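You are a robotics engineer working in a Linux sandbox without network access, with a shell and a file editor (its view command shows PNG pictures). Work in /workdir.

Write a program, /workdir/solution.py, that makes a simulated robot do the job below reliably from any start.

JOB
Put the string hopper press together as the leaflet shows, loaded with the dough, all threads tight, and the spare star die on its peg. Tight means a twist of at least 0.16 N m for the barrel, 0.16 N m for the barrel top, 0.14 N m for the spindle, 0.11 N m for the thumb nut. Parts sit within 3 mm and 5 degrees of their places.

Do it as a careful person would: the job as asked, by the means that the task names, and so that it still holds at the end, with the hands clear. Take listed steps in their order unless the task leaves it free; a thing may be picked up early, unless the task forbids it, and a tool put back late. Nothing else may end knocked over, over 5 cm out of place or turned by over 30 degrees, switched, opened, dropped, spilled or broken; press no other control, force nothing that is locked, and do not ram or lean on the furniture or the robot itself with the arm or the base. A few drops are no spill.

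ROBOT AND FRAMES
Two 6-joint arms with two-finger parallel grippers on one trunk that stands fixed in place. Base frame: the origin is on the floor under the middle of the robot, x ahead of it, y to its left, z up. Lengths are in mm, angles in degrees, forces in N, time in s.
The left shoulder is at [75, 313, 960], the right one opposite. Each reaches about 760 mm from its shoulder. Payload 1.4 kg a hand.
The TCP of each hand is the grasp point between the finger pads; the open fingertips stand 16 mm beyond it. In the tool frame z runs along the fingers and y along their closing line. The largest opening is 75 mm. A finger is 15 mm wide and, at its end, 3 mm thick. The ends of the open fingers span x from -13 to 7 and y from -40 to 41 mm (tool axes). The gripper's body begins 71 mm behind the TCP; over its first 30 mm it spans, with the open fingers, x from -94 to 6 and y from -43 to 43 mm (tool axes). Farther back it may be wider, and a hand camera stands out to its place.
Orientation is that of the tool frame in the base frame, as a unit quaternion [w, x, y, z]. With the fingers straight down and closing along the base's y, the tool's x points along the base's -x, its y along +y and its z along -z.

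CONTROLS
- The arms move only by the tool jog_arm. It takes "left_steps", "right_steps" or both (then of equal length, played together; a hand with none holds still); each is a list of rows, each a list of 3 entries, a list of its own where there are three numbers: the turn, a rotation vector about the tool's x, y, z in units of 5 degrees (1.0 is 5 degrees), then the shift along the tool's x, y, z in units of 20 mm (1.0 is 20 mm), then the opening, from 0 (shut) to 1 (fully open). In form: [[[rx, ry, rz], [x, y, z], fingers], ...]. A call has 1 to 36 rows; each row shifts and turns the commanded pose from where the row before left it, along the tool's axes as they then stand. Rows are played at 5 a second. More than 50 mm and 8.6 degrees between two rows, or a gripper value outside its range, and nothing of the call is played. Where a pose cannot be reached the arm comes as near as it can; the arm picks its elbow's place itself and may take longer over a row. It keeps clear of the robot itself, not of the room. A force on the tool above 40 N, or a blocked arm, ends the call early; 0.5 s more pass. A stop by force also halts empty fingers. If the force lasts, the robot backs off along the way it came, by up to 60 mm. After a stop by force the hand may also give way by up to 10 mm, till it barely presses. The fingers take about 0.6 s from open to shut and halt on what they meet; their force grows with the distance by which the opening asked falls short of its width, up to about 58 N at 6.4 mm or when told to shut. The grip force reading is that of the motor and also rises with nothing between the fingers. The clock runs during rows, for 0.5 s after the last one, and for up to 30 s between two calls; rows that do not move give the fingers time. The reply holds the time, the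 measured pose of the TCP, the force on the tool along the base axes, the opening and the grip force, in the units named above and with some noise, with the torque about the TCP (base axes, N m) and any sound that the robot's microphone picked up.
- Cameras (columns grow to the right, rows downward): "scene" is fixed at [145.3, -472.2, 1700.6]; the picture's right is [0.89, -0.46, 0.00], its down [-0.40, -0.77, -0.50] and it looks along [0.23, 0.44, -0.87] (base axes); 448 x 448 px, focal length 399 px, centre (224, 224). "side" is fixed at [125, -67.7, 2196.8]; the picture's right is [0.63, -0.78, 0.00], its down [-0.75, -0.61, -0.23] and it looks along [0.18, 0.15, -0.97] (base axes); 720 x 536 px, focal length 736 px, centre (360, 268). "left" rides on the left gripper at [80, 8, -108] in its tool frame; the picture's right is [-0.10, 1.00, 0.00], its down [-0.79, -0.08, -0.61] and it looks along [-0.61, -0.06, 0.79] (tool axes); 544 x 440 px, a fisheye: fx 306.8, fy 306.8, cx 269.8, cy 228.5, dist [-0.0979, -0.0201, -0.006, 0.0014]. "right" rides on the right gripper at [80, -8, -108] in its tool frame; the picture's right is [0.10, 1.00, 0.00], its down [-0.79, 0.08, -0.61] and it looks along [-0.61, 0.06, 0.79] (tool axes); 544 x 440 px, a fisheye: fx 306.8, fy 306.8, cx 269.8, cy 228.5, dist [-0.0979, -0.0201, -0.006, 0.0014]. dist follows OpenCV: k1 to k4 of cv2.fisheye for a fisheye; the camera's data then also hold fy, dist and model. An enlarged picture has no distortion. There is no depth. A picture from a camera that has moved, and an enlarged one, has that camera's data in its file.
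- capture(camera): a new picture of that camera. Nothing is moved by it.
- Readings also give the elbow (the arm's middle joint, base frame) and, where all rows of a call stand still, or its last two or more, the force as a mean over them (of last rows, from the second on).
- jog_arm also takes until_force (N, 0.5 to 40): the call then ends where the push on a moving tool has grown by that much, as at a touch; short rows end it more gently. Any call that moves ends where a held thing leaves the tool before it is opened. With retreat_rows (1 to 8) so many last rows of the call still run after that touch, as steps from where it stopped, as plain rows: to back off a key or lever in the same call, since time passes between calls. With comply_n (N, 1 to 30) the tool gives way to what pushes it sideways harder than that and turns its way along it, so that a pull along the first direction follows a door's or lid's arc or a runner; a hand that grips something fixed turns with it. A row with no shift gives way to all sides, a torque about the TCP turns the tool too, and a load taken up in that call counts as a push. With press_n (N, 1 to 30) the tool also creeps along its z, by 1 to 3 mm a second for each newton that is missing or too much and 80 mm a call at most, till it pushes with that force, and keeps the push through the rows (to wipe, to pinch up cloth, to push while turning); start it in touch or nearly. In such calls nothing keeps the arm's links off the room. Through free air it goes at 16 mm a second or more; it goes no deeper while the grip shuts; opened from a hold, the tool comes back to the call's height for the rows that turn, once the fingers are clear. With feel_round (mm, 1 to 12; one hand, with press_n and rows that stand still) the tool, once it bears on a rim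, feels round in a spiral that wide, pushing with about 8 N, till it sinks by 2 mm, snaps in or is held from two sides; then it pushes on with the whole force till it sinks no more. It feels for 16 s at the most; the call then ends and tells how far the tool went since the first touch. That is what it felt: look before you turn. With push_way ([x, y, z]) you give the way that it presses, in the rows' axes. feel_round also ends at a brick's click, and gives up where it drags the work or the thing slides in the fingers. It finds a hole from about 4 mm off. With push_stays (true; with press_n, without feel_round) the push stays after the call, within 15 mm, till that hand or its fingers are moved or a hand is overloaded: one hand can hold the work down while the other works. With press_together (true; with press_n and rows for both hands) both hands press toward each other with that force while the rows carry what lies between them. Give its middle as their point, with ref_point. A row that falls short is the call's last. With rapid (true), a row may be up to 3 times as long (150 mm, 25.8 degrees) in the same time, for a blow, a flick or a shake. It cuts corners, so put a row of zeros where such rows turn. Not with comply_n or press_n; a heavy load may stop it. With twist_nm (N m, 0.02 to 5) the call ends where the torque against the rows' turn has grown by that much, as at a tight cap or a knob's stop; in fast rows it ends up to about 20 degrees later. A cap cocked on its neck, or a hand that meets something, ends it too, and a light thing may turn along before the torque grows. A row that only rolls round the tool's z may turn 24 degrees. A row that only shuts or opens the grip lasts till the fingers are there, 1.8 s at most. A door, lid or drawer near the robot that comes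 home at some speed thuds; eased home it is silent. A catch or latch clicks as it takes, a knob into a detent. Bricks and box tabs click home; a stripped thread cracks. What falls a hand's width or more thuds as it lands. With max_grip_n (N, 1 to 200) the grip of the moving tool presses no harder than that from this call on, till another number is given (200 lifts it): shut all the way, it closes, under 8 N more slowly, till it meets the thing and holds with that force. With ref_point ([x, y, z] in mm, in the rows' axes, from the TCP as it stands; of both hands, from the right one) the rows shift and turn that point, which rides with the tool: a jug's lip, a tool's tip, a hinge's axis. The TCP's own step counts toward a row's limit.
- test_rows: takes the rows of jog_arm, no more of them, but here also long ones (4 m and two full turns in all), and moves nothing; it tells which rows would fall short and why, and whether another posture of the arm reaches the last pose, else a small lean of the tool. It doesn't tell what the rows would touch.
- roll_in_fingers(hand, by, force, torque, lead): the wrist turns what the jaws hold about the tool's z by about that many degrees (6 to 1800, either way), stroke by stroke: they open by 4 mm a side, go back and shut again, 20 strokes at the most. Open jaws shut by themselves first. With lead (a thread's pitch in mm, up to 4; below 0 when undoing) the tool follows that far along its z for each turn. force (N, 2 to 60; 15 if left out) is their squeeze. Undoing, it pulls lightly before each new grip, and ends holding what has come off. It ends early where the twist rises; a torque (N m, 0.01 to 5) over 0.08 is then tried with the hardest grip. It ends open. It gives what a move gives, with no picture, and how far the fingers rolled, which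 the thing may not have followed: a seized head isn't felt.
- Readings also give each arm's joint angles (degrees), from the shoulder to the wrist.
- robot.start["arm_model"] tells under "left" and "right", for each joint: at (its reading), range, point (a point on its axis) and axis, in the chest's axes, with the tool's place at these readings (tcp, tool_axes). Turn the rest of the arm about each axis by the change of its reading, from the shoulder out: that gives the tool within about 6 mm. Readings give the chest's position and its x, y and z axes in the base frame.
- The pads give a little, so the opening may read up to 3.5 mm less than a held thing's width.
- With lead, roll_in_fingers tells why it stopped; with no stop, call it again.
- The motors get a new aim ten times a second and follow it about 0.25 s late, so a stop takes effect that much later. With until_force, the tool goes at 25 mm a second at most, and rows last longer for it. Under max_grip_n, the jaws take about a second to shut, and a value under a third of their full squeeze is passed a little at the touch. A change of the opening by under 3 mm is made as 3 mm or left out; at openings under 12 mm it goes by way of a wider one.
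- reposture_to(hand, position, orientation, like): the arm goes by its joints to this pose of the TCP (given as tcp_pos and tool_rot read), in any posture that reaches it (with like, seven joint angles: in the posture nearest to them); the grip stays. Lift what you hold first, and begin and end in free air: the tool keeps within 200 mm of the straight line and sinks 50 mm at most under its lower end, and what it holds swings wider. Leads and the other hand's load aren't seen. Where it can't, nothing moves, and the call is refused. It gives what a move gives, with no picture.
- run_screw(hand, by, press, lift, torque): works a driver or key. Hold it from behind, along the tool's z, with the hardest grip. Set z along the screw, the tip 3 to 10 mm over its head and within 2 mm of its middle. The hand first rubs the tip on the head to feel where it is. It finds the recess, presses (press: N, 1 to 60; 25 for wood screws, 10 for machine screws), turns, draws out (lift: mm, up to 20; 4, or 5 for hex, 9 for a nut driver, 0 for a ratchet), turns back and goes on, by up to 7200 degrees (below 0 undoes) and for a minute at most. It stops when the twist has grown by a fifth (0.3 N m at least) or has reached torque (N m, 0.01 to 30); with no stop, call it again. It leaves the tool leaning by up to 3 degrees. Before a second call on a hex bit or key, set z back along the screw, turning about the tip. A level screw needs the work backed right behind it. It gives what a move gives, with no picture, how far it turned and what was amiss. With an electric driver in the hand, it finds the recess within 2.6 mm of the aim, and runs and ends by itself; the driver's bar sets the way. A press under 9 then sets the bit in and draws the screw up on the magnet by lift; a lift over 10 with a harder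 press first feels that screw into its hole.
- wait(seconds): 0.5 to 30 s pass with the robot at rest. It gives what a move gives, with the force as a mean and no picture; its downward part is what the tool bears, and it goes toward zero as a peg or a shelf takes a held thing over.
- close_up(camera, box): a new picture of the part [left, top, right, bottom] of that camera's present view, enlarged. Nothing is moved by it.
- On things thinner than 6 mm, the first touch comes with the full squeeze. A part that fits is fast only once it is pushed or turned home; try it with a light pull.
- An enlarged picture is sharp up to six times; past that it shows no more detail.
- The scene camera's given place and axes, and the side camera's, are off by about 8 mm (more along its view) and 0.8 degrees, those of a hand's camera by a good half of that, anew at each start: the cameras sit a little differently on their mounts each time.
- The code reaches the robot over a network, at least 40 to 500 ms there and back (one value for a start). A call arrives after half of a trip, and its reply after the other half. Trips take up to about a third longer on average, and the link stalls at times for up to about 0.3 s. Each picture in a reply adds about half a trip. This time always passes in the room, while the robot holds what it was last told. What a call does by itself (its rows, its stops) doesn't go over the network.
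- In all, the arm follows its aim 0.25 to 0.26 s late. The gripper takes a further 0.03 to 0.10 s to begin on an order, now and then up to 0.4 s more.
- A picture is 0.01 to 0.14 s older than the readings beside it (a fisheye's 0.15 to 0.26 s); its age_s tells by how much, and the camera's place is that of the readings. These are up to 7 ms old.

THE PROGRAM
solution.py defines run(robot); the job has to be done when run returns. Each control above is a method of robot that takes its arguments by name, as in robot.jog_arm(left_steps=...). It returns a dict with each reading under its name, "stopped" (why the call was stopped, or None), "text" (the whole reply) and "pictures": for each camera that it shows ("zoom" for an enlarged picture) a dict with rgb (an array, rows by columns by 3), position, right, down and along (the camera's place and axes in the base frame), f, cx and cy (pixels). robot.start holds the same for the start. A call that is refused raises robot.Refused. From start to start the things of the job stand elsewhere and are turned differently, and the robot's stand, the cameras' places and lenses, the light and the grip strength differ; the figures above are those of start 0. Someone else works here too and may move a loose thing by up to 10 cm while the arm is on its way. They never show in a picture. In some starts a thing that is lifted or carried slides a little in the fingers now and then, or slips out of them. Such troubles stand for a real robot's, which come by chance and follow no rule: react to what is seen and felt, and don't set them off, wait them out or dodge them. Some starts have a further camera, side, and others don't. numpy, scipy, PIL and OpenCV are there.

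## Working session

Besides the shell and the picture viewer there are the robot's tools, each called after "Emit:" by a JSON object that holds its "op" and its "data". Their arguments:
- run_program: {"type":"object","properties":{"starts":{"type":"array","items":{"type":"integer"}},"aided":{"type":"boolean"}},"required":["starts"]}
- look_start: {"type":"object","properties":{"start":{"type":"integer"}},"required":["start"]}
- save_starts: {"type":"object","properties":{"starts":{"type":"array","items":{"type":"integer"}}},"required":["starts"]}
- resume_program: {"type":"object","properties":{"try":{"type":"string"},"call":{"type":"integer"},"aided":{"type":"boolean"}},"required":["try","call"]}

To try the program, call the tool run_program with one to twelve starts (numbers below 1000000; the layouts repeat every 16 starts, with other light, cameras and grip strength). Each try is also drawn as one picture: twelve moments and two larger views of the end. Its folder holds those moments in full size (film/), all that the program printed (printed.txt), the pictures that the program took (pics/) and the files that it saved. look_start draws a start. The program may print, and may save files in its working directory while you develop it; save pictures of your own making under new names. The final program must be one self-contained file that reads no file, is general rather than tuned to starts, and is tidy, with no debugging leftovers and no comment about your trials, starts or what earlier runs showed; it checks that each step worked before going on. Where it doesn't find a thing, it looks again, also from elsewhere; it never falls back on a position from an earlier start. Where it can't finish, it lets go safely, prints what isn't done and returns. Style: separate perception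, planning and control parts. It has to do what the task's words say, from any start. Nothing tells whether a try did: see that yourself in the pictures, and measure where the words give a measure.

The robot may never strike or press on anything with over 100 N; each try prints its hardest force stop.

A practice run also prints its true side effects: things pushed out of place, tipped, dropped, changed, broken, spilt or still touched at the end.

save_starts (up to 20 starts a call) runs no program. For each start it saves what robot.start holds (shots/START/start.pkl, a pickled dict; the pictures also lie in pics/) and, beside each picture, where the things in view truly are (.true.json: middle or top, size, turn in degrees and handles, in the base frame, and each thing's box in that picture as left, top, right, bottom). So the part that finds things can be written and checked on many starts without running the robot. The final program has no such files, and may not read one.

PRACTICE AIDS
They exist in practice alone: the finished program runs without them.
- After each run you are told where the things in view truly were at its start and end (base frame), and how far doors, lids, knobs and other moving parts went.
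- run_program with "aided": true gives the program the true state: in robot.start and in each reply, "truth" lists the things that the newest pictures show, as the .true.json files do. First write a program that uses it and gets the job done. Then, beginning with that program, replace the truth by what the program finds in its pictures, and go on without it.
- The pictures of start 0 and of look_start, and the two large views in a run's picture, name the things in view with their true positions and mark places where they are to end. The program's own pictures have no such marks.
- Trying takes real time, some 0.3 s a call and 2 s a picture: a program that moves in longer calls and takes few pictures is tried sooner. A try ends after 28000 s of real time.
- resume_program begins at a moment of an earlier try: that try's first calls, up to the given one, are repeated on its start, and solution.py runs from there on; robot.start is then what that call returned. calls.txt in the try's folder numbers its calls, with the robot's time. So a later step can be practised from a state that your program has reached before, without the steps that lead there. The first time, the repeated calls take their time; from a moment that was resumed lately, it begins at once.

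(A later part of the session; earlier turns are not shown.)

```bash
cd /workdir; cat src/00_head.py src/20_models.py src/25_chain.py src/34_reckon.py
```

```text
"""Puts the string hopper press together as its leaflet shows.

Lengths are in mm, angles in degrees, forces in N. Poses are 4 x 4 matrices; a twist is a
shift followed by a rotation vector, both along the base axes.
"""

from contextlib import suppress
from copy import copy
from dataclasses import dataclass
from functools import cache, cached_property

import cv2
import numpy as np
from scipy.optimize import LinearConstraint, milp
from scipy.spatial import ConvexHull
from scipy.spatial.transform import Rotation


class Trouble(Exception):
    """A step did not work out."""


# ======================================================================
# The kit and the hand. Each part has its own frame, with z up from its underside.
# ======================================================================

PLATE = (-25.0, 183.6, 135.6, 30.0)     # middle along x, length, width, corner radius
PEG_X = -89.1                           # the stand's frame lies on the axis of its ring
RING_WIDTH, RING_TOP = 54.0, 82.0
TRAY_FLOOR = 4.0
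SQUARE_MOUTH = 241.5                    # the handle's height when it meets the spindle's square


@dataclass(eq=False)
class Kind:
    """What is known of a part beforehand."""

    name: str
    shapes: list
    colours: tuple              # the colour classes that it shows
    height: float
    radius: float
    seat: tuple = (0, 0, 0)     # its place in the stand's frame
    period: float = 0.0         # the turn after which it looks the same; 0 if it is round
    rest: float = TRAY_FLOOR    # the height over the table at which it waits
    holder: tuple = ()          # shapes that stay behind when it is taken
    patch: tuple = ()           # the shapes that show its colour, if not all do
    width: float = 0.0          # where it is gripped: its width there,
    grip: float = 0.0           # the height of the fingertips,
    leeway: float = 2.0         # how far that may be off,
    squeeze: float = 30.0       # the force,
    bite: float = 9.0           # how much less than its width the fingers are asked for,
    tilt: float = 10.0          # and the tilt of the hand that suits best
    weight: float = 0.0
    mouth: float = 0.0          # the height of its underside when it first meets the press
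    play: float = 0.8           # how far aside it may be there
    release: float = 0.0        # and when it is let go or its thread begins
    rocking: float = 3.5        # how far it may lean in its seat
    pitch: float = 0.0
    tight: float = 0.0          # the twist in N m that it needs


def stand_shapes():
    x, length, width, corner = PLATE
    levels = ((2.0, 1.4), (3.4, 0.0), (10.3, 0.0), (11.7, 1.4))
    plate = [c for z, cut in levels
             for c in slab(x, 0, z, length - 2 * cut, width - 2 * cut, corner - cut)]
    shapes = [
        Block(plate, crease=60),
        Turned([(20.4, 61), (36.03, 61), (36.03, 70), (27.02, 70), (27.02, 81.15), (26.4, 82),
                (24.8, 82), (24.1, 81.3), (24.1, 79), (20.4, 79), (20.4, 70)], plain=(5, 7)),
        Turned([(0, 11.7), (13, 11.7), (13, 19.8), (2.7, 19.8), (2.7, 27.8), (1.45, 29.9),
                (0, 29.9)], pose((PEG_X, 0, 0)))]
    for out in map(heading, (0, 120, 240)):
        shapes += [rod(out * 55.85 + UP * 18, out * 54.4 + UP * 38, 4.2),
                   rod(out * 52.6 + UP * 46, out * 38.7 + UP * 60, 4.2),
                   Turned([(0, 11.7), (7.9, 11.7), (5.95, 16.7), (0, 16.7)], pose(out * 56.1))]
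    return shapes


def handle_shapes():
    shapes = [box((-11, 11), (-10.8, 10.8), (0, 7.7)), Lines(slab(0, 0, 7.7, 9.9, 9.9, 0))]
    rounding = [(3.9 * (1 - np.sin(a)), 3.9 * (1 - np.cos(a))) for a in np.radians((0, 30, 60, 90))]
    for side in (-1, 1):
        wood = [c for rise, cut in rounding for z in (rise, 15 - rise)
                for c in slab(41 * side, 0, z, 42 - 2 * cut, 17.8 - 2 * cut, 3.9 - cut, 3)]
        shapes += [Block(wood, crease=89), box((11 * side, 20 * side), (-7, 7), (1.2, 6.7))]
    return shapes


STAND = Kind(
    "stand", stand_shapes(), ("red", "brass"), RING_TOP, 130, period=360, rest=0,
    width=RING_WIDTH, grip=76.5, squeeze=50)
STAR_DIE = Kind(
    "star die", [Turned([(0, 0), (23.5, 0), (23.5, 3), (0, 3)])],
    ("pale",), 3, 23.5, (PEG_X, 0, 19.8), rest=14, width=47, grip=-2.5, leeway=1.5, squeeze=20, weight=0.3,
    mouth=29.9, release=21)
BRASS_DIE = Kind(
    "brass die",
    [Turned([(0, 0), (23, 0), (23.5, 0.5), (23.5, 2.5), (23, 3), (0, 3)], plain=(1, 3))],
    ("brass",), 3, 23.5, (0, 0, 79), rest=14, width=47, grip=-0.7, leeway=1, squeeze=20, tilt=0, weight=0.3,
    mouth=82, release=82, rocking=1.8)
BARREL = Kind(
    "barrel",
    [Turned([(27.5, 0), (30.55, 0), (30.55, 15.1), (26.5, 18.4), (26.5, 80.8), (25.2, 82),
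             (22.45, 82), (22.45, 12), (27.5, 12)], plain=(5,))],
    ("brass",), 82, 31, (0, 0, 70), width=53.2, grip=52, leeway=4, squeeze=40, weight=3.3,
    mouth=82, release=76, pitch=2, tight=0.16)
DOUGH = Kind(
    "dough",
    [Turned([(0, 0), (18.7, 0), (20.7, 2), (20.7, 51), (18.7, 54), (0, 54)], plain=(1, 3))],
    ("pale",), 54, 20.7, (0, 0, 82), width=41.4, grip=41, leeway=3.5, squeeze=1.8, bite=41.4, weight=0.8,
    mouth=152, release=115)
PISTON = Kind(
    "piston",
    [Turned([(0, 0), (20.1, 0), (21.5, 1.4), (21.5, 8), (8, 8), (8, 24), (0, 24)], plain=(1,))],
    ("pale",), 24, 21.5, (0, 0, 136), width=16, grip=13, leeway=2.5, squeeze=30, weight=0.5,
    mouth=152, release=138)
TOP = Kind(
    "barrel top",
    [Turned([(27, 0), (30, 0), (30, 20), (26, 24), (11, 24), (11, 36), (6.5, 36), (5.3, 34.8),
             (5.3, 10), (27, 10)], plain=(7, 8, 9))],
    ("brass",), 36, 30, (0, 0, 142), width=60, grip=7, leeway=2.5, squeeze=40, weight=1.8,
    mouth=152, release=148, pitch=2, tight=0.16)
SPINDLE = Kind(
    "spindle",
    [Turned([(0, 0), (3.7, 0), (4.95, 1.3), (4.95, 60), (11.95, 60), (11.95, 72), (2.92, 72),
             (2.92, 89), (2, 90.3), (0, 90.3)], plain=(1, 3, 6, 7)),
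     Block([*slab(0, 0, 72, 8.56, 8.56, 0.6, 1), *slab(0, 0, 78.9, 8.56, 8.56, 0.6, 1),
            *slab(0, 0, 79.5, 7.36, 7.36, 0)], crease=30)],
    ("pale",), 90, 12, (0, 0, 162), period=90,
    patch=(Turned([(0, 60), (12, 60), (12, 72), (4, 72), (3, 90), (0, 90)]),),
    holder=(Turned([(6.2, 0), (11, 0), (11, 22), (6.2, 22)]),),
    width=24, grip=60, squeeze=40, weight=0.8, mouth=178, play=1.4, release=174, pitch=3, tight=0.14)
HANDLE = Kind(
    "cross handle", handle_shapes(), ("wood", "pale"), 15, 63, (0, 0, 234), period=180,
    width=21.6, grip=2, leeway=1.2, squeeze=40, weight=0.6, mouth=252.3, release=235.5)
NUT = Kind(
    "thumb nut", [Turned([(0, 0), (11, 0), (11, 20), (6, 24), (0, 24)])],
    ("brass",), 24, 11, (0, 0, 242), width=22, grip=14, leeway=1.5, squeeze=45, weight=0.5,
    mouth=252.3, release=248, pitch=1, tight=0.11)
PARTS = (STAR_DIE, BRASS_DIE, BARREL, DOUGH, PISTON, TOP, SPINDLE, HANDLE, NUT)


@cache
def held_shapes(kind, gap):
    """A part's shapes between fingers that close along its y. The dough gives in the grip."""
    if kind is not DOUGH:
        return kind.shapes
    ring = np.array([heading(angle) for angle in np.arange(0, 360, 7.5)]) * (1, gap / kind.width, 0)
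    return [Block(np.vstack([ring * r + UP * z for r, z in kind.shapes[0].profile if r]), crease=30)]


FULL_GAP = 75.0
FINGERTIP = np.array([0.6, 0.0, 16.0])      # the middle between the fingers' ends, in tool axes
FINGER_FRONT = 6.55
# Cuts through a finger: z, back edge inside and outside, thickness in front and at the back.
FINGER_CUTS = ((16.0, -5.3, -5.3, 2.96, 2.96), (-10.65, -28.1, -28.1, 7.14, 7.04),
               (-32.0, -42.7, -48.7, 15.6, 14.65), (-50.0, -96.0, -96.0, 23.0, 18.0),
               (-60.0, -96.0, -96.0, 23.0, 18.0))
# Balls (x, y, z, radius) round the gripper's body, its camera and the wrist.
HAND_BALLS = np.array([(x, y, -80, 22) for x in (-80, -45, -10) for y in (-42, -14, 14, 42)]
                      + [(88, y, -120, 26) for y in (-12, 12)] + [(45, 0, -135, 28)]
                      + [(-44, 0, z, 48) for z in (-130, -170, -210, -240)], float)


def finger_cut(index, gap, side):
    z, inner_back, outer_back, front, back = FINGER_CUTS[index]
    y = gap / 2 + 0.0246 * (FINGERTIP[2] - z)
    return np.array([(FINGER_FRONT, side * y, z), (inner_back, side * y, z),
                     (outer_back, side * (y + back), z), (FINGER_FRONT, side * (y + front), z)])


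def hand_shapes(gap):
    """The gripper as its camera sees it; only the fingers' ends are modelled closely."""
    seams = [cut[0] for cut in FINGER_CUTS[1:]]
    pieces = [[Block(np.vstack([finger_cut(i, gap, side), finger_cut(i + 1, gap, side)]), 170, seams)
               for side in (-1, 1)] for i in range(len(FINGER_CUTS) - 1)]
    body = box((-100, 12), (-66, 66), (-200, -56))
    return [*pieces[0], *pieces[1], Group([*pieces[2], *pieces[3], body], blank=True)]


@cache
def hand_balls(gap):
    """Balls (x, y, z, radius) that cover the hand's surface, in tool axes."""
    points = []
    for side in (-1, 1):
        for i, rows in enumerate((6, 3, 3)):
            for share in np.arange(rows + (i == 2)) / rows:
                cut = (1 - share) * finger_cut(i, gap, side) + share * finger_cut(i + 1, gap, side)
                for a, b in (cut[:2], cut[2:]):
                    points += list(np.linspace(a, b, 2 + int(norm(a - b) / 9)))
    return np.vstack([np.c_[points, np.zeros(len(points))], HAND_BALLS])


class Chain:
    """One arm's joints, as its readings tell them."""

    def __init__(self, model, chest):
        self.used = [i for i, (low, high) in enumerate(model["range"]) if high > low]
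        self.zero = np.array(model["at"], float)[self.used]
        self.low, self.high = np.array(model["range"], float)[self.used].T
        self.points = apply(chest, model["point"])[self.used]
        self.axes = unit(np.array(model["axis"], float)[self.used]) @ chest[:3, :3].T
        axes = Rotation.from_matrix(np.array(model["tool_axes"], float).T).as_matrix()
        self.tool = chest @ pose(model["tcp"], axes)

    def forward(self, joints):
        """The tool's pose, its twist for a degree of each joint, and the joints' places."""
        turn, shift, points, axes = np.eye(3), np.zeros(3), [], []
        for point, axis, change in zip(self.points, self.axes, joints - self.zero):
            points.append(turn @ point + shift)
            axes.append(turn @ axis)
            turn = turn @ rotation(axis * change)
            shift = points[-1] - turn @ point
        tool, points, axes = pose(shift, turn) @ self.tool, np.array(points), np.array(axes)
        rates = np.c_[np.radians(np.cross(axes, tool[:3, 3] - points)), axes].T
        return tool, rates, points


def solve_joints(forward, target, joints, low=-np.inf, high=np.inf):
    """Joint angles within the limits that bring the tool to the target, or None."""
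    weights, last = np.array([1, 1, 1, 4, 4, 4.0]), np.inf
    for _ in range(30):
        tool, rates = forward(joints)[:2]
        miss, rates = difference(target, tool) * weights, rates * weights[:, None]
        if norm(miss) < 0.03:
            return joints
        if abs(last - norm(miss)) < 0.003 * norm(miss):
            break
        change = np.linalg.solve(rates.T @ rates + 0.02 * np.eye(6), rates.T @ miss)
        change *= min(1.0, 30 / max(np.abs(change).max(), 1e-9))
        joints, last = np.clip(joints + change, low, high), norm(miss)
    return None


# ======================================================================
# Perception: where the hands and the stand truly are
# ======================================================================

SIDES = ("left", "right")
USUAL_TABLE = 720.0
# An arm's errors, six of each: of its joints' zeros, of its foot, of its tool, the joints'
# play, their sag under load, and a slack that holds only near the present posture.
ZEROS, FOOT, TOOL, PLAY, SAG, SLACK = (slice(i, i + 6) for i in range(0, 36, 6))
SLACK_SPREAD = np.array([0.8, 0.8, 0.8, 0.2, 0.2, 0.2])
ERROR_SPREAD = np.r_[[3.0] * 6, 8, 8, 8, 1, 1, 1, 0.7, 0.7, 0.7, 0.4, 0.4, 0.4,
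                     [0.08] * 6, [0.1] * 6, SLACK_SPREAD]
USUAL_PLAY = np.array([-0.15, 0, 0, 0, -0.08, -0.08])
STAND_SLOT = slice(72, 78)


class Reckoner:
    """A Kalman filter that learns each arm's errors and the stand's pose from looks at it."""

    def __init__(self, chains):
        self.chains = chains
        self.slots = {side: slice(36 * i, 36 * i + 36) for i, side in enumerate(SIDES)}
        self.errors = np.zeros(72)
        for slot in self.slots.values():
            self.errors[slot][PLAY] = USUAL_PLAY
        self.stand = upright(0, 0, USUAL_TABLE)
        self.covariance = np.diag(np.r_[ERROR_SPREAD, ERROR_SPREAD, 50, 50, 25, 0.03, 0.03, 20] ** 2)

    @property
    def table(self):
        return self.stand[2, 3]

    def forward(self, side, joints, play):
        """Like Chain.forward, for the true tool; also how its pose hangs on the errors."""
        chain, errors = self.chains[side], self.errors[self.slots[side]]
        lever = chain.forward(joints)[1][2]
        tool, rates, places = chain.forward(
            joints + errors[ZEROS] + errors[PLAY] * play + errors[SAG] * lever)
        tool = shifted(turned(tool, errors[FOOT][3:], places[0]), errors[FOOT][:3])
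        axes = np.kron(np.eye(2), tool[:3, :3])
        tool = nudged(tool, axes @ errors[TOOL] + errors[SLACK])
        return tool, rates, places, np.hstack([rates, carry_twist(places[0], tool[:3, 3]), axes,
                                               rates * play, rates * lever, np.eye(6)])

    def note_motion(self, side, degrees):
        """An arm has moved by so many degrees, which wears off what was known of its slack."""
        kept = np.exp(-degrees / 15)
        slack = np.arange(78)[self.slots[side]][SLACK]
        self.errors[slack] *= kept
        self.covariance[slack] *= kept
        self.covariance[:, slack] *= kept
        self.covariance[slack, slack] += (1 - kept ** 2) * SLACK_SPREAD ** 2

    def doubt_stand(self, shift, turn):
        """The stand may have slid by about this much."""
        self.covariance[STAND_SLOT, STAND_SLOT] += np.diag([shift, shift, 0, 0, 0, turn]) ** 2

    def put_stand(self, frame):
        self.stand = upright(*frame[:2, 3], self.table, yaw_of(frame))
        self.doubt_stand(30, 10)

    def sight_model(self, side, joints, play):
        """How the stand's apparent pose hangs on all errors, and that pose's covariance."""
        tool, _, _, rates = self.forward(side, joints, play)
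        matrix = np.zeros((6, 78))
        matrix[:, self.slots[side]] = -carry_twist(tool[:3, 3], self.stand[:3, 3]) @ rates
        matrix[:, STAND_SLOT] = np.eye(6)
        return matrix, matrix @ self.covariance @ matrix.T

    def allow_for(self, side, joints, play, frame):
        """If the arm's errors cannot explain where the stand is seen, it must have moved."""
        miss = difference(frame, self.stand)
        if miss @ np.linalg.solve(self.sight_model(side, joints, play)[1], miss) > 25:
            self.doubt_stand(2 + norm(miss[:2]), 0.5 + abs(miss[5]))

    def take_in(self, side, joints, play, seen):
        """Learns from a fit of the stand that was made with sight_model's covariance."""
        self.allow_for(side, joints, play, seen.pose)
        miss = difference(seen.pose, self.stand)
        matrix, spread = self.sight_model(side, joints, play)
        gain = self.covariance @ matrix.T @ np.linalg.inv(spread)
        change = gain @ miss
        self.errors += change[:72]
        self.stand = nudged(self.stand, change[STAND_SLOT])
        self.covariance -= gain @ (spread - seen.covariance) @ gain.T
        self.covariance = (self.covariance + self.covariance.T) / 2
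```

```bash
cd /workdir; cat src/36_world.py src/40_plan.py
```

```text
class World:
    """What is known of the table: the press so far, the loose parts, and the bare top."""

    CELL = 5.0

    def __init__(self, reckoner):
        self.reckoner = reckoner
        self.fitted = {}        # the parts in the press, with their poses in the stand's frame
        self.loose = {}         # the other parts, with their poses,
        self.trust = {}         # how sure these are,
        self.sightings = []     # all places where one seemed to be,
        self.refuted = []       # and those where it turned out not to be
        axes = [np.arange(low, high, self.CELL) for low, high in WORK_AREA]
        self.cells = np.stack(np.meshgrid(*axes, indexing="ij"), -1)
        self.bare = np.zeros(self.cells.shape[:2], bool)

    @property
    def stand(self):
        return self.reckoner.stand

    @property
    def table(self):
        return self.reckoner.table

    def press(self, without=None, doubted=None):
        """The press as it stands. A doubted part hides what is behind it, but shows no edges."""
        return Group([*STAND.shapes, *(Group(kind.shapes, frame, blank=kind is doubted)
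                                       for kind, frame in self.fitted.items()
                                       if kind is not without)], self.stand)

    def others(self, without=None):
        return [waiting(kind, frame) for kind, frame in self.loose.items() if kind is not without]

    def obstacles(self, without=None):
        return [*([] if without is STAND else [self.press(without)]), *self.others(without)]

    def map_bare_table(self, view):
        points = np.c_[self.cells.reshape(-1, 2), np.full(self.bare.size, self.table)]
        green = pick_pixels(view.colour("green"), view.project(points))[:, 0] > 0.6
        steep = unit(view.eye - points)[:, 2] > 0.5
        self.bare |= (green & steep & view.shows(points)).reshape(self.bare.shape)

    def fix_hand(self, arm, view, doubted=None, slide=4.0, guess=None):
        """Finds the hand's pose against the press from a picture of it. Tells if that worked.

        If the press does not look as expected, it may have slid or turned on the table.
        """
        state, guess = (arm.side, arm.joints, arm.play), self.stand if guess is None else guess

        def fit(start, slide, doubt=False):
            press = self.press(doubted=doubted)
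            spread = self.reckoner.sight_model(*state)[1]
            if doubt:
                press.pose, spread = start, spread + np.diag([64, 64, 0, 0, 0, 25])
            return fit_edges(view, press, spread, self.others(), slide, 20 if doubt else 14, start)

        seen = best = fit(self.stand, slide)
        for turn, slide in ((0, 4), (0, 20), (-12, 10), (12, 10), (-24, 10), (24, 10)):
            if best.support < 0.82:
                other = fit(nudged(guess, np.r_[0, 0, 0, UP * turn]), slide, doubt=True)
                best = max(best, other, key=lambda fit: fit.support)
        if best.support > max(seen.support + 0.08, 0.6):
            self.reckoner.allow_for(*state, best.pose)
            seen = fit(best.pose, 0)
        if seen.support > 0.6:
            self.reckoner.take_in(*state, seen)
            arm.place_view(view)
        return seen.support > 0.6

    def fix_part(self, view, kind, slide=10.0):
        """Finds a loose part's exact pose from a close picture. Tells if it is there."""
        spread = (slide, slide, 3, 0.4, 0.4, 5 if kind.period > 90 else 0.01)
        seen = fit_edges(view, waiting(kind, self.loose[kind]), spread, self.obstacles(kind), slide, 14)
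        coloured = match_colour(view, kind, Group([], seen.pose), 2)[0] > 0.2
        there = seen.support > (0.55 if coloured else 0.8)
        if there:
            self.loose[kind] = upright(*seen.pose[:3, 3], yaw_of(seen.pose))
        return there

    def fix_height(self, view, kind):
        """Checks how far down its thread a part has come. Tells if it stands on the axis."""
        body = Group(kind.shapes, self.stand @ self.fitted[kind])
        seen = fit_edges(view, body, (0.3, 0.3, 3, 0.3, 0.3, 0.01), [self.press(kind)], reach=14)
        level = seen.pose[2, 3] - self.table
        if seen.support > 0.55 and abs(level - self.fitted[kind][2, 3]) > 0.8:
            self.fitted[kind][2, 3] = level - 0.3
        return seen.support > 0.55

    def find_in_seat(self, view, kind):
        """Where a part lies in or near its seat, or None; and whether it is truly seated."""
        seat = self.stand @ pose(kind.seat, self.fitted[kind][:3, :3])
        if kind is DOUGH:
            return None, self.holds_dough(view)
        spread = (1.5, 1.5, 3, 2, 2, 5 if kind is HANDLE else 0.01)
        seen = fit_edges(view, Group(kind.shapes, seat), spread, [self.press(kind)], reach=20)
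        if seen.support < 0.55:
            return None, False
        miss, sight = difference(seen.pose, seat), unit(seat[:3, 3] - view.eye)
        return seen.pose, (norm(np.cross(sight, miss[:3])) < 1.8 and abs(sight @ miss[:3]) < 4
                           and norm(miss[3:5]) < kind.rocking)

    def holds_dough(self, view):
        """Whether the dough's top shows deep in the barrel, with bare wall above it."""
        top, shares = DOUGH.seat[2] + DOUGH.height, []
        for radius, level in ((12, top), (22, top + 9)):
            points = apply(self.stand, [radius * heading(a) + UP * level for a in range(0, 360, 10)])
            points = points[view.shows(points) & ~self.press(DOUGH).hides(points, view.eye)]
            if len(points) < 4:
                return False
            shares.append(pick_pixels(view.colour("pale"), view.project(points)).mean())
        return shares[0] > 0.5 > shares[1]

    def fix_square(self, view):
        """Finds how the spindle's square is turned."""
        frame, square = self.stand @ self.fitted[SPINDLE], SPINDLE.shapes[1:]
        frame = fit_edges(view, Group(SPINDLE.shapes[:1], frame), (1, 1, 1, 0.3, 0.3, 0.01),
                          [Group(square, frame)]).pose
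        yaws, scores = np.arange(0, 90, 1.5), []
        for yaw in yaws:
            outline = Outline(view, Group(square, frame @ pose(turn=UP * yaw)),
                              [Group(SPINDLE.shapes[:1], frame), *view.screens], spacing=2)
            scores.append(outline.contrast(*outline.place()[1:], 1.4).mean() if len(outline) else 0)
        self.fitted[SPINDLE] = self.fitted[SPINDLE] @ pose(turn=UP * yaws[np.argmax(scores)])

    def find_stand(self, *views):
        """Searches pictures for the stand. Returns the pose that it seems to have, or None."""
        for view in views:
            score, frame = search_stand(view, self.table)
            if score > 0.45:
                return frame
        return None

    def find_parts(self, view):
        """Searches a picture for all loose parts, and weighs that against what was seen before."""
        for old in self.sightings:
            if norm(old.middle - view.eye) < 480 and view.shows(around(old.middle, 30)).all():
                old.score *= 0.7
        for kind in (kind for kind in PARTS if kind not in self.fitted):
            for score, frame in search(view, kind, self.table):
                new = Sighting(kind, frame, score * (1 - 0.6 * ramp(norm(frame[:3, 3] - view.eye), 430, 750)))
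                new.score *= 0.6 ** sum(map(new.repeats, self.refuted))
                same = [new, *filter(new.repeats, self.sightings)]
                self.sightings = [other for other in self.sightings if other not in same]
                self.sightings.append(max(same, key=lambda other: other.score))
        self.sightings = [other for other in self.sightings if other.score > 0.2
                          and self.press().distance([other.middle])[0] > 0.6 * min(other.kind.radius, 25)]
        chosen = best_reading(self.sightings)
        self.loose = {sighting.kind: sighting.pose for sighting in chosen}
        self.trust = {sighting.kind: sighting.score for sighting in chosen}

    def knows(self, kind):
        return kind in self.loose and self.trust[kind] > SURE

    def refute(self, kind):
        """A part is not where it was thought to be."""
        self.refuted.append(Sighting(kind, self.loose.pop(kind)))
        self.sightings = [other for other in self.sightings if not other.repeats(self.refuted[-1])]

    def remove(self, kind):
        """A part has been taken from the table. Returns where it was."""
        taken = Sighting(kind, self.loose.pop(kind))
        self.sightings = [other for other in self.sightings if not other.excludes(taken)]
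        return taken.pose


def fit_camera_mount(arm, view):
    """Corrects the camera's place on the hand by where it shows the fingers. Tells if it could."""
    hand, view.screens = view.screens[0], []
    about_camera = carry_twist(view.eye, hand.position)
    spread = about_camera @ np.diag([3, 3, 3, 0.3, 0.3, 0.3]) ** 2 @ about_camera.T
    sight, seen = unit(hand.position - view.eye), None
    for depth in (0, -6, 6, -12, 12):
        start = Group(hand.shapes, shifted(hand.pose, depth * sight))
        if seen is None or seen.support < 0.92:
            fit = fit_edges(view, start, spread, slide=12, reach=20)
            seen = fit if seen is None or fit.support > seen.support else seen
    if seen.support > 0.8:
        arm.mount = inverse(seen.pose) @ view.pose
    arm.place_view(view)
    return seen.support > 0.8


def fit_hold(arm, view, obstacles=()):
    """Finds how the part sits in the fingers. Tells if it could."""
    shapes = view.screens.pop().shapes
    expected = Group(shapes, arm.tool @ arm.first_hold)
    axes = np.kron(np.eye(2), arm.tool[:3, :3])
    about_grip = carry_twist(apply(arm.tool, FINGERTIP), expected.position) @ axes
    covariance = about_grip @ np.diag(np.square((1.5, 1, 1.5, 1, 2, 2))) @ about_grip.T
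    seen = fit_edges(view, expected, covariance, obstacles, slide=3, reach=14)
    if seen.support < 0.75:
        slid = fit_edges(view, expected, 16 * covariance, obstacles, slide=10, reach=20)
        if slid.support > seen.support + 0.12:
            seen, arm.first_hold = slid, inverse(arm.tool) @ slid.pose
    if seen.support > 0.45:
        arm.hold = inverse(arm.tool) @ seen.pose
    arm.place_view(view)
    return seen.support > 0.45


def around(point, radius):
    """Points that span a ball, for a picture to take in."""
    return point + radius * np.vstack([np.eye(3), -np.eye(3)])


# ======================================================================
# Planning: postures, grasps and paths
# ======================================================================

STRAIGHT_ELBOW = 20.0
TILTS = range(0, 50, 5)
TRAVEL_ROOM = 30.0
LONGEST_STROKE = 150.0
RISE = 15.0         # how far over its mouth a part is brought before it is lined up


def hand_pose(tip, yaw, tilt):
    """The tool's pose with the fingertips at a point, tilted from down toward the bearing yaw."""
    axes = rotation((0, 0, yaw)) @ rotation((0, 180 - tilt, 0))
    return pose(tip - axes @ FINGERTIP, axes)


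def hand_yaw(tool):
    return bearing(tool[:3, 1]) - 90


def hand_tilt(tool):
    return np.degrees(np.arctan2(tool[:3, 2] @ heading(hand_yaw(tool)), -tool[2, 2]))


def outward(arm, point):
    return bearing(point - arm.foot)


def reach(arm, tool, near=None, margin=3.0):
    """Joint angles for a pose of the tool that keep a margin to the limits, or None."""
    low, high = arm.chain.low + margin, arm.chain.high - margin
    low[2] = max(low[2], STRAIGHT_ELBOW + 2 * margin)
    if near is None:
        swing = np.sign(arm.chain.axes[0, 2]) * outward(arm, tool[:3, 3])
        near = np.array([swing, 35, 85, 50, 90, 0.0])
    return solve_joints(arm.forward, tool, near, low, high)


def clearance(world, arm, joints, gap, without=None, tips=True):
    """The least room between the arm with its load and the things on the table."""
    tool, _, places, _ = arm.forward(joints)
    balls = hand_balls(5 * round(gap / 5))
    balls = balls if tips else balls[balls[:, 2] < 4]
    points = np.vstack([apply(tool, balls[:, :3]), np.linspace(places[2], places[4], 5)])
    radii = np.r_[balls[:, 3], [45] * 5]
    if arm.held and tips:
        corners = np.vstack(Group(arm.held.shapes, tool @ arm.hold).hulls())[::2]
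        points, radii = np.vstack([points, corners]), np.r_[radii, np.zeros(len(corners))]
    room = min((points[:, 2] - radii).min() - world.table - TRAY_FLOOR, 60)
    for body in world.obstacles(without):
        near = np.linalg.norm(points[:, :2] - body.position[:2], axis=1) - radii < 130 + room
        if near.any():
            room = min(room, (body.distance(points[near]) - radii[near]).min())
    return room


def straight_path(arm, goal, step=15.0):
    """Joint angles that take the hand to a pose along a straight line."""
    start, joints, path = arm.tool, arm.joints, []
    twist = difference(goal, start)
    count = 1 + int(max(norm(twist[:3]) / step, norm(twist[3:]) / 8))
    for share in np.arange(1, count + 1) / count:
        joints = reach(arm, nudged(start, share * twist), joints, margin=0.5)
        if joints is None:
            raise Trouble("a pose is out of reach")
        path.append(joints)
    return path


def raised(arm, joints, height):
    """The posture with the hand lifted to a height, and drawn in if it must be."""
    tool = arm.forward(joints)[0]
    inward = -heading(outward(arm, tool[:3, 3]))
    for drawn in range(0, 200, 20):
        lifted = shifted(tool, UP * max(height - tool[2, 3], 0) + inward * drawn)
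        posture = reach(arm, lifted, joints)
        if posture is not None:
            return posture
    return joints


def free_path(world, arm, goal):
    """Joint angles that lead to the goal posture over the things on the table.

    Near its two ends, which may lie close to something, the path needs less room.
    """
    gap = max(arm.gap, arm.asked_gap)
    ends = np.array([arm.forward(joints)[0][:3, 3] for joints in (arm.joints, goal)])
    rooms = np.array([clearance(world, arm, joints, gap) - 2 for joints in (arm.joints, goal)])

    def spare_room(joints):
        aside = np.linalg.norm(arm.forward(joints)[0][:2, 3] - ends[:, :2], axis=1)
        return clearance(world, arm, joints, gap) - min(TRAVEL_ROOM, *(rooms + 0.6 * aside))

    best = (-np.inf, [goal])
    for height in np.r_[0, np.arange(ends[:, 2].min() + 25, world.table + 380, 25)]:
        path = [raised(arm, arm.joints, height), raised(arm, goal, height), goal] if height else [goal]
        spare = np.inf
        for a, b in zip([arm.joints, *path], path):
            for joints in np.linspace(a, b, 3 + int(np.abs(b - a).max() / 2.5))[1:-1]:
                if spare > best[0]:
                    spare = min(spare, spare_room(joints))
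        if spare >= 0:
            return path
        best = max(best, (spare, path), key=lambda item: item[0])
    if best[0] < 12 - TRAVEL_ROOM:
        raise Trouble("there is no free way for the arm")
    return best[1]


def vantage(world, arm, point, distance, turn=0.0, tilt=10.0, roll=0.0, below=10.0):
    """A posture in which the camera sees a point from a distance, clear of the fingertips."""
    eye = arm.mount[:3, 3]
    sight = rotation((0, below, 0)) @ unit(FINGERTIP - eye)
    for more in range(0, 45, 5):
        for share in (1.0, 0.6):
            tool = hand_pose(np.zeros(3), outward(arm, point) + turn * share, tilt + more)
            tool = tool @ pose(turn=(roll * share, 0, 0))
            tool = shifted(tool, point - apply(tool, eye + sight * distance))
            joints = reach(arm, tool, margin=5)
            if joints is not None and clearance(world, arm, joints, FULL_GAP) > 40:
                return joints
    return None


def rate_posture(world, arm, tip, yaw, tilt, gap, rise, without=None):
    """What it costs to work at a point with this hand pose, coming from rise mm above."""
    joints = reach(arm, hand_pose(tip, yaw, tilt), margin=6)
    if joints is None or reach(arm, hand_pose(tip + UP * rise, yaw, tilt), joints, 4) is None:
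        return np.inf
    room = clearance(world, arm, joints, gap, without, tips=False)
    return np.inf if room < 3 else 1.5 * max(14 - room, 0)


def best_yaw(world, arm, tip, yaws, *posture):
    """The cheapest of some bearings (cost, yaw) for the hand, its posture's cost included."""
    best = (np.inf, None)
    for cost, yaw in sorted(yaws):
        if cost < best[0]:
            best = min(best, (cost + rate_posture(world, arm, tip, yaw, *posture), yaw),
                       key=lambda item: item[0])
    return best


def rate_yaws(arm, point, yaws=None):
    """These bearings, or all, each with a cost for turning the hand from straight out."""
    straight = outward(arm, point)
    yaws = straight + np.arange(-105, 106, 15) if yaws is None else yaws
    return [(0.08 * abs(wrap(yaw - straight)), yaw) for yaw in yaws]


def open_gap(kind):
    return min(kind.width + 22, FULL_GAP)


def grip_height(kind, tilt):
    """How high on a part the fingertips go; their low corners must keep off the tray."""
    return max(kind.grip, TRAY_FLOOR - kind.rest + 1 + 6 * np.sin(np.radians(tilt)))


def pick_yaws(world, arm, kind):
    """The bearings at which the hand may take a part."""
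    frame = world.loose[kind]
    yaws = yaw_of(frame) + np.array([0, 180]) if kind is HANDLE else None
    return rate_yaws(arm, frame[:3, 3], yaws)


def plan_seating(world, arm, kind, tilt, shunned=()):
    """The cost and the bearing of the hand for bringing a part to its seat."""
    tip = apply(world.stand, (*kind.seat[:2], kind.release + grip_height(kind, tilt)))
    if kind is HANDLE:
        yaws = rate_yaws(arm, tip, yaw_of(world.stand @ world.fitted[SPINDLE]) + np.arange(0, 360, 90))
    elif kind.pitch:
        # The hand comes wound back, with as long a first stroke before it as it can have.
        yaws = [(0.12 * (60 - back), outward(arm, tip) + back) for back in range(60, 10, -10)]
    else:
        yaws = rate_yaws(arm, tip)
    yaws = [(cost + 10 * sum(abs(wrap(yaw - other)) < 10 for other in shunned), yaw)
            for cost, yaw in yaws]
    return best_yaw(world, arm, tip, yaws, tilt, kind.width + 8, RISE + kind.mouth - kind.release)


def plan_grasp(world, arms, kind):
    """The arm, its tilt and its bearing for taking a part so that it can bring it to its seat."""
    best = (np.inf,)
    for arm in sorted(arms, key=lambda arm: norm(arm.foot - world.loose[kind][:3, 3])):
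        far = 0.05 * norm((arm.foot - world.loose[kind][:3, 3])[:2])
        for tilt in sorted(TILTS, key=lambda tilt: abs(tilt - kind.tilt)):
            cost = far + 0.4 * abs(tilt - kind.tilt)
            if cost < best[0]:
                cost += plan_seating(world, arm, kind, tilt)[0]
            if cost < best[0]:
                tip = apply(world.loose[kind], UP * grip_height(kind, tilt))
                more, yaw = best_yaw(world, arm, tip, pick_yaws(world, arm, kind), tilt,
                                     open_gap(kind), hover_height(kind), kind)
                best = min(best, (cost + more, arm, tilt, yaw), key=lambda item: item[0])
    if best[0] == np.inf:
        raise Trouble(f"the {kind.name} cannot be reached")
    return best[1:]


def hover_height(kind):
    """How far over its grip the hand waits before it comes down on a part."""
    return max(kind.height - kind.grip + 15, 28)


def carrying_pose(arm, point, yaw):
    """The tool's pose that holds its part upright on a point, with the hand at a bearing."""
    tool = turned(arm.tool, -lean_of(arm.tool @ arm.hold), point)
    tool = turned(tool, UP * (yaw - hand_yaw(tool)), point)
    return shifted(tool, point - (tool @ arm.hold)[:3, 3])


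def stroke_range(world, arm, tool):
    """How far the hand can turn either way about the press's axis from this pose."""
    axis, limits = world.stand[:3, 3], []
    straight = wrap(outward(arm, axis) - hand_yaw(tool))
    for step in (-5, 5):
        angle, joints = straight, reach(arm, turned(tool, UP * straight, axis))
        while joints is not None and abs(angle - straight) < LONGEST_STROKE:
            joints = reach(arm, turned(tool, UP * (angle + step), axis), joints, 9)
            angle += step * (joints is not None)
        limits.append(angle)
    return limits


def plan_strokes(world, arm, tip, wanted):
    """The least tilt at which the hand can turn this far about a point, and its two end bearings.

    The less it is tilted, the truer the reading of the twist.
    """
    plans, straight = [], outward(arm, tip)
    for tilt in range(10, 50, 5):
        low, high = stroke_range(world, arm, hand_pose(tip, straight, tilt))
        plans.append((min(high - low, wanted) - 1.5 * tilt, tilt, straight + low, straight + high))
    _, tilt, low, high = max(plans)
    if high - low < 20:
        raise Trouble("the thread is out of reach")
    return tilt, low, high


def plan_drag(world, arms):
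    """The shift over the bare table that brings the stand nearest to both arms."""
    x, length, width, corner = PLATE
    rim = np.array(slab(x, 0, 0, length, width, corner, 3))
    rim = apply(world.stand, np.vstack([np.linspace(a, b, 1 + int(norm(b - a) / 10), endpoint=False)
                                        for a, b in zip(rim, np.roll(rim, -1, 0))]))[:, :2]
    cells = np.c_[world.cells.reshape(-1, 2), np.full(world.bare.size, world.table + 6)]
    under = (world.press().distance(cells) < 14).reshape(world.bare.shape)
    bare = cv2.morphologyEx((world.bare | under).astype(np.uint8), cv2.MORPH_CLOSE, np.ones((2, 2)))
    room = cv2.distanceTransform(bare, cv2.DIST_L2, 5) * world.CELL

    def room_at(shift):
        places = (rim + shift - world.cells[0, 0]) / world.CELL
        return pick_pixels(room, places[:, ::-1]).min()

    def cost(shift):
        ring = world.stand[:2, 3] + shift
        far = {side: norm(ring - arm.foot[:2]) for side, arm in arms.items()}
        return max(far["right"], far["left"] - 40, 400) + 0.05 * norm(shift)

    shifts = [np.array([dx, dy], float) for dx in range(-260, 1, 10) for dy in range(-120, 121, 10)]
    for shift in sorted(shifts, key=cost):
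        if cost(shift) > cost(np.zeros(2)) - 15:
            break
        if all(room_at(shift * share) >= 8 + 10 * min(2 * share, 1) for share in np.linspace(1, 0.1, 10)):
            return np.r_[shift, 0]
    return None
```

```bash
cd /workdir; cat src/30_fit.py src/32_search.py
```

```text
# ======================================================================
# Perception: pictures, and fitting models to their edges
# ======================================================================

PIXEL_MIDDLE = 0.5
FIELD_ANGLE = 1.25      # radians off a camera's axis up to which its lens model is trusted
EDGE_CONTRAST = 12.0
FAINTEST_EDGE = 0.2
EDGE_NOISE = 1.2        # pixels


def camera_pose(picture):
    axes = np.array([picture["right"], picture["down"], picture["along"]], float).T
    return pose(picture["position"], Rotation.from_matrix(axes).as_matrix())


def pick_pixels(image, pixels):
    """The image's channels at pixels of any array shape, interpolated."""
    flat = np.asarray(pixels, np.float32).reshape(-1, 2)
    padded = np.resize(flat, (len(flat) // 512 + 1, 512, 2))
    values = cv2.remap(image, padded, None, cv2.INTER_LINEAR, borderMode=cv2.BORDER_REPLICATE)
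    values = values.reshape(len(padded) * 512, -1)
    return values[:len(flat)].reshape(*pixels.shape[:-1], values.shape[1])


def ramp(values, low, high):
    return np.clip((values - low) / (high - low), 0, 1)


class View:
    """A picture, with the pose of its camera and the things known to stand before it."""

    def __init__(self, picture, frame=None):
        self.rgb = picture["rgb"]
        self.height, self.width = self.rgb.shape[:2]
        self.f = float(picture["f"])
        self.centre = np.array([picture["cx"], picture["cy"]], float) - PIXEL_MIDDLE
        self.dist = np.array(picture["dist"], float) if "dist" in picture else None
        self.pose = camera_pose(picture) if frame is None else frame
        self.screens = []
        self.smoothed, self.classes = {}, {}

    @property
    def eye(self):
        return self.pose[:3, 3]

    def bend(self, angle):
        k1, k2, k3, k4 = self.dist
        square = angle * angle
        return angle * (1 + square * (k1 + square * (k2 + square * (k3 + square * k4))))

    def project(self, points):
        """Pixels of points in the base frame; far outside the picture for those not in sight."""
        local = apply(inverse(self.pose), np.atleast_2d(points))
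        radial = np.maximum(np.hypot(local[:, 0], local[:, 1]), 1e-9)
        angle = np.arctan2(radial, local[:, 2])
        limited = np.minimum(angle, FIELD_ANGLE)
        spread = np.tan(limited) if self.dist is None else self.bend(limited)
        spread = np.where(angle > FIELD_ANGLE, 20.0, spread)
        return self.centre + local[:, :2] * (self.f * spread / radial)[:, None]

    def rays(self, pixels):
        flat = (np.atleast_2d(pixels) - self.centre) / self.f
        if self.dist is not None:
            radial = np.maximum(np.linalg.norm(flat, axis=1), 1e-9)
            angles = np.linspace(0, FIELD_ANGLE, 200)
            flat = flat * (np.tan(np.interp(radial, self.bend(angles), angles)) / radial)[:, None]
        return unit(np.c_[flat, np.ones(len(flat))]) @ self.pose[:3, :3].T

    def on_level(self, pixels, z):
        """Where the sight lines through these pixels meet the height z."""
        rays = self.rays(pixels)
        return self.eye + rays * ((z - self.eye[2]) / np.minimum(rays[:, 2], -1e-6))[:, None]

    def inside(self, pixels, margin=2):
        return ((pixels >= margin) & (pixels <= (self.width - 1 - margin,
                                                 self.height - 1 - margin))).all(-1)

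    def shows(self, points):
        return self.inside(self.project(points)) & ~Group(self.screens).hides(points, self.eye)

    def scale(self, point):
        """Pixels for a millimetre at this point."""
        return self.f / norm(point - self.eye)

    def sample(self, pixels, blur=0.8):
        """Colours at these pixels, with the dark tones stretched."""
        if blur not in self.smoothed:
            tones = 100 * np.log(self.rgb.astype(np.float32) + 60)
            self.smoothed[blur] = cv2.GaussianBlur(tones, (0, 0), blur)
        return pick_pixels(self.smoothed[blur], pixels)

    def colour(self, *names):
        """How much each pixel belongs to one of these colour classes, from 0 to 1."""
        if not self.classes:
            rgb = cv2.GaussianBlur(self.rgb.astype(np.float32), (0, 0), 0.8) + 4
            hue, saturation, value = cv2.split(cv2.cvtColor(rgb, cv2.COLOR_RGB2HSV))
            hue = wrap(hue)
            green = ramp(rgb[..., 1] / np.maximum(rgb[..., 0], rgb[..., 2]), 1.04, 1.10)
            self.classes = {
                "green": green * ramp(value, 35, 55),
                "red": ramp(abs(hue - 3), 15, 9) * ramp(saturation, 0.32, 0.45),
                "wood": ramp(abs(hue - 22), 15, 10) * ramp(saturation, 0.3, 0.4),
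                "brass": ramp(abs(hue - 43), 22, 15) * ramp(saturation, 0.36, 0.5),
                "pale": ramp(saturation, 0.34, 0.24) * ramp(value, 100, 135) * (1 - green)}
        return np.max([self.classes[name] for name in names], 0).astype(np.float32)

    def stencil(self, *names):
        """The same view, with these colour classes white and all else black."""
        view = copy(self)
        view.rgb, view.smoothed = np.dstack([200 * self.colour(*names)] * 3), {}
        return view

    @cached_property
    def blind(self):
        """The pixels in which the hand or what it holds is in the way."""
        size = (self.width // 6, self.height // 6)
        pixels = (np.stack(np.meshgrid(*map(np.arange, size)), -1).reshape(-1, 2) + 0.5) * 6
        hidden = Group(self.screens).hides(self.eye + 400 * self.rays(pixels), self.eye)
        mask = cv2.dilate(hidden.reshape(size[::-1]).astype(np.float32), np.ones((2, 2)))
        return cv2.resize(mask, (self.width, self.height))

    def silhouette(self, body):
        mask = np.zeros((self.height, self.width), np.uint8)
        for hull in body.hulls():
            corners = np.round(16 * self.project(hull)).astype(np.int32)
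            cv2.fillConvexPoly(mask, cv2.convexHull(corners), 1, cv2.LINE_8, 4)
        return mask


class Outline:
    """The edges of one body that one view should show."""

    def __init__(self, view, body, obstacles=(), spacing=5.0):
        self.view, self.body = view, body
        step = max(spacing / view.scale(body.position), 0.5)
        points, tangents = body.edges(view.eye, step)
        seen = view.inside(view.project(points), 4)
        seen[seen] = ~Group([body, *obstacles]).hides(points[seen], view.eye)
        self.points = apply(inverse(body.pose), points[seen])
        self.tangents = tangents[seen] @ body.pose[:3, :3]

    def __len__(self):
        return len(self.points)

    def place(self):
        """The edge points in the base frame, their pixels, and the edges' normals there."""
        points = apply(self.body.pose, self.points)
        pixels = self.view.project(points)
        ahead = self.view.project(points + 0.1 * self.tangents @ self.body.pose[:3, :3].T)
        along = unit(ahead - pixels)
        return points, pixels, np.c_[-along[:, 1], along[:, 0]]

    def contrast(self, pixels, normals, blur):
        """How strongly the picture changes across the edges at these pixels, from 0 to 1."""
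        along = normals[..., ::-1] * (1, -1) * 1.5 * blur
        change = sum(self.view.sample(pixels + 0.7 * blur * normals + k * along, blur)
                     - self.view.sample(pixels - 0.7 * blur * normals + k * along, blur)
                     for k in (-1, 1))
        strength = np.linalg.norm(change, axis=-1) / 2
        return strength / (strength + EDGE_CONTRAST) * self.view.inside(pixels)

    def offsets(self, reach):
        """For each point, the way along its normal to the likeliest edge, and its worth."""
        _, pixels, normals = self.place()
        blur = 0.8 if reach < 5 else 1.4 if reach < 10 else 2.4
        count = np.ceil(reach / blur * 1.6)
        steps = np.arange(-count, count + 1) * blur / 1.6
        strength = self.contrast(pixels[:, None] + steps[:, None] * normals[:, None],
                                 normals[:, None], blur)
        before, middle, after = strength[:, :-2], strength[:, 1:-1], strength[:, 2:]
        peak = (middle >= before) & (middle > after) & (middle > FAINTEST_EDGE)
        way = steps[1:-1] + (blur / 3.2) * (before - after) / np.minimum(
            before - 2 * middle + after, -1e-6)
        merit = np.where(peak, middle * np.exp(-2.0 * (steps[1:-1] / reach) ** 2), 0)
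        rows, best = np.arange(len(pixels)), merit.argmax(1)
        return way[rows, best] * peak[rows, best], (middle * peak)[rows, best]

    def support(self, reach=2.0):
        """The share of the edge points that have an edge of the picture close by."""
        if len(self) < 8:
            return 0.0
        way, worth = self.offsets(max(reach, 2.0) + 1)
        return float(np.mean((worth > 0) & (np.abs(way) < reach)))

    def best_shift(self, reach):
        """The shift in the picture, up to reach pixels, that suits the edges best."""
        _, pixels, normals = self.place()
        every = slice(None, None, max(1, len(pixels) // 150))
        shift = np.zeros(2)
        while reach > 2:
            blur = 0.8 if reach < 12 else 1.4 if reach < 24 else 2.4
            count = np.ceil(reach / blur / 1.5)
            line = np.arange(-count, count + 1) * blur * 1.5
            grid = shift + np.stack(np.meshgrid(line, line), -1).reshape(-1, 2)
            scores = self.contrast(pixels[every] + grid[:, None], normals[None, every], blur)
            shift = grid[scores.mean(1).argmax()]
            reach = 0 if blur == 0.8 else 2.5 * blur
        return shift


@dataclass
class Fit:
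    """Where a body was seen, how surely, and the share of its edges that bear it out."""

    pose: np.ndarray
    covariance: np.ndarray
    support: float


def fit_edges(view, expected, spread, obstacles=(), slide=0.0, reach=8.0, start=None):
    """Moves a body from its expected pose, or from start, till it lies on the picture's edges.

    spread is the expected pose's covariance, or its six standard deviations. The body is first
    slid across the picture by up to slide mm; then edges are sought up to reach pixels away.
    """
    covariance = np.asarray(spread, float)
    covariance = covariance if covariance.ndim == 2 else np.diag(covariance ** 2)
    prior = np.linalg.inv(covariance)
    body = Group(expected.shapes, expected.pose if start is None else start)
    obstacles = [*view.screens, *obstacles]
    outline = Outline(view, body, obstacles)
    if slide and len(outline) >= 8:
        middle = outline.place()[0].mean(0)
        shift = outline.best_shift(min(slide * view.scale(middle), 90))
        ray = view.rays(view.project(middle) + shift)[0]
        body.pose = shifted(body.pose, view.eye + ray * norm(middle - view.eye) - middle)
    reaches = [r for r in (20, 14, 10, 7, 5, 3, 2, 2) if r <= reach]
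    for stage, radius in enumerate(reaches):
        if stage == len(reaches) - 2 or (stage == 0 and slide) or radius == 10:
            outline = Outline(view, body, obstacles)
        if len(outline) < 8:
            return Fit(expected.pose, covariance, 0.0)
        _, pixels, normals = outline.place()
        way, worth = outline.offsets(radius)
        found = pixels + way[:, None] * normals
        for _ in range(3):
            points = apply(body.pose, outline.points)
            pixels = view.project(points)
            gradient = np.stack([((view.project(points + 0.05 * axis) - pixels) * normals).sum(1)
                                 for axis in np.eye(3)], 1) / 0.05
            rates = np.c_[gradient, np.radians(np.cross(points - body.position, gradient))]
            miss = ((found - pixels) * normals).sum(1)
            weight = worth / (1 + (3 * miss / radius) ** 2) ** 2 / max(EDGE_NOISE, radius / 2) ** 2
            matrix = prior + rates.T @ (rates * weight[:, None])
            vector = prior @ difference(expected.pose, body.pose) + rates.T @ (miss * weight)
            body.pose = nudged(body.pose, np.linalg.solve(matrix, vector))
    return Fit(body.pose, np.linalg.inv(matrix), outline.support())


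# ======================================================================
# Perception: searching a picture for a part
# ======================================================================

WORK_AREA = ((120.0, 800.0), (-560.0, 640.0))       # what the arms can reach of the table
SURE = 0.5      # the score over which a sighting needs no other to bear it out


def in_work_area(point):
    return all(low < value < high for value, (low, high) in zip(point, WORK_AREA))


def waiting(kind, frame):
    """The part as it waits to be taken."""
    return Group([*kind.shapes, Group(kind.holder, blank=True)], frame)


def match_colour(view, kind, body, reach=0):
    """Slides the part's silhouette by up to reach pixels to where its colour fills it and ends.

    Returns a score of at most 1, and the shift.
    """
    shape = view.silhouette(Group(kind.patch or kind.shapes, body.pose))
    left, top, width, height = cv2.boundingRect(shape)
    rim = max(2, int(0.12 * np.sqrt(shape.sum())))
    if not 12 < shape.sum() < 0.5 * shape.size:
        return 0.0, np.zeros(2)
    pad = rim + reach

    def window(image, margin):
        image = cv2.copyMakeBorder(image, pad, pad, pad, pad, cv2.BORDER_CONSTANT, value=0)
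        return image[top + pad - margin:top + pad + height + margin,
                     left + pad - margin:left + pad + width + margin].astype(np.float32)

    inner = window(shape, rim)
    outer = cv2.dilate(inner, cv2.getStructuringElement(cv2.MORPH_ELLIPSE, (2 * rim + 1,) * 2)) - inner
    seen = window(1 - view.blind, pad)
    colour = window(view.colour(*kind.colours), pad) * seen
    filled, spilt = (cv2.matchTemplate(colour, mask, cv2.TM_CCORR) / np.maximum(
        cv2.matchTemplate(seen, mask, cv2.TM_CCORR), 0.75 * mask.sum()) for mask in (inner, outer))
    _, score, _, place = cv2.minMaxLoc(filled - spilt)
    return score, np.array(place, float) - reach


def colour_candidates(view, kind, table):
    """Poses at which patches of the part's colour could be the part, the likeliest first."""
    mask = (view.colour(kind.colours[0]) * (1 - view.blind) > 0.5).astype(np.uint8)
    mask = cv2.morphologyEx(mask, cv2.MORPH_CLOSE, np.ones((3, 3)))
    _, _, stats, middles = cv2.connectedComponentsWithStats(mask)
    lift = UP * kind.height * (0.2 if kind is STAND else 0.7)
    level, found = table + kind.rest + lift[2], []
    for (_, _, width, height, area), middle in zip(stats[1:], middles[1:]):
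        spot = view.on_level(middle, level)[0]
        size = view.scale(spot) * kind.radius
        if not in_work_area(spot) or not 0.1 * size < np.sqrt(area) < 3 * size + 60 * view.scale(spot):
            continue
        tried = []
        for yaw in np.arange(0, kind.period, 12) if kind.period > 90 else [0]:
            body = Group(kind.shapes, pose(spot - lift, UP * yaw))
            for reach in (int(max(width / 2, height / 2, size)), 3):
                score, shift = match_colour(view, kind, body, reach)
                moved = view.on_level(view.project(body.position + lift) + shift, level)[0]
                body.pose[:3, 3] = moved - lift
                if score < 0.2:
                    break
            tried.append((score, body.pose))
        found += sorted(tried, key=lambda item: -item[0])[:3]
    return [frame for score, frame in sorted(found, key=lambda item: -item[0]) if score > 0.25]


def rate_sighting(view, kind, frame):
    """How well edges and colour bear out that the part is at this pose, from 0 to 1."""
    body = waiting(kind, frame)
    return Outline(view, body, view.screens).support(1.2) * max(match_colour(view, kind, body, 1)[0], 0)


def search(view, kind, table):
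    """Poses at which a loose part may be, each after its score."""
    spread = (15, 15, 5, 0.5, 0.5, 10 if kind.period > 90 else 0.01)
    frames = [fit_edges(view, waiting(kind, frame), spread, reach=5).pose
              for frame in colour_candidates(view, kind, table)[:4]]
    return [(rate_sighting(view, kind, frame), frame) for frame in frames]


def search_stand(view, table):
    """The score and the pose of the likeliest stand, with the camera's pose known only roughly.

    Its plate is first laid on the outline of the red patch, and then tried both ways round.
    """
    spread, patch, best = (25, 25, 22, 3.5, 3.5, 10), view.stencil(*STAND.colours), (0.0, None)
    half_turn = turned(np.eye(4), UP * 180, np.array([PLATE[0], 0, 0]))
    for frame in colour_candidates(view, STAND, table)[:6]:
        plate = Group([STAND.shapes[0], Group(STAND.shapes[1:], blank=True)], frame)
        for flip in (np.eye(4), half_turn):
            plate.pose = frame = frame @ flip
            for _ in range(2):
                frame = fit_edges(patch, plate, spread, reach=20, start=frame).pose
            seen = fit_edges(view, waiting(STAND, plate.pose), spread, reach=10, start=frame).pose
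            best = max(best, (rate_sighting(view, STAND, seen), seen), key=lambda item: item[0])
            if best[0] > 0.65:
                return best
    return best


@dataclass(eq=False)
class Sighting:
    """A place where a part seems to be."""

    kind: Kind
    pose: np.ndarray
    score: float = 1.0

    @property
    def middle(self):
        return apply(self.pose, UP * self.kind.height / 2)

    def repeats(self, other):
        return self.kind is other.kind and norm(self.middle - other.middle) < 20

    def excludes(self, other):
        """Whether the two cannot both be right."""
        room = max(25, 0.75 * (min(self.kind.radius, 31) + min(other.kind.radius, 31)))
        return self.kind is other.kind or norm((self.middle - other.middle)[:2]) < room or any(
            waiting(a.kind, a.pose).distance([b.middle])[0] < 5 for a, b in ((self, other), (other, self)))


def best_reading(sightings):
    """The sightings that go together and are the surest as a whole."""
    if not sightings:
        return []
    one = np.eye(len(sightings))
    rivals = [one[i] + one[j] for i, a in enumerate(sightings) for j, b in enumerate(sightings[:i])
              if a.excludes(b)]
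    chosen = milp([-sighting.score ** 3 for sighting in sightings], integrality=1,
                  constraints=LinearConstraint([*one, *rivals], ub=1)).x
    return [sighting for sighting, share in zip(sightings, chosen) if share > 0.5]
```

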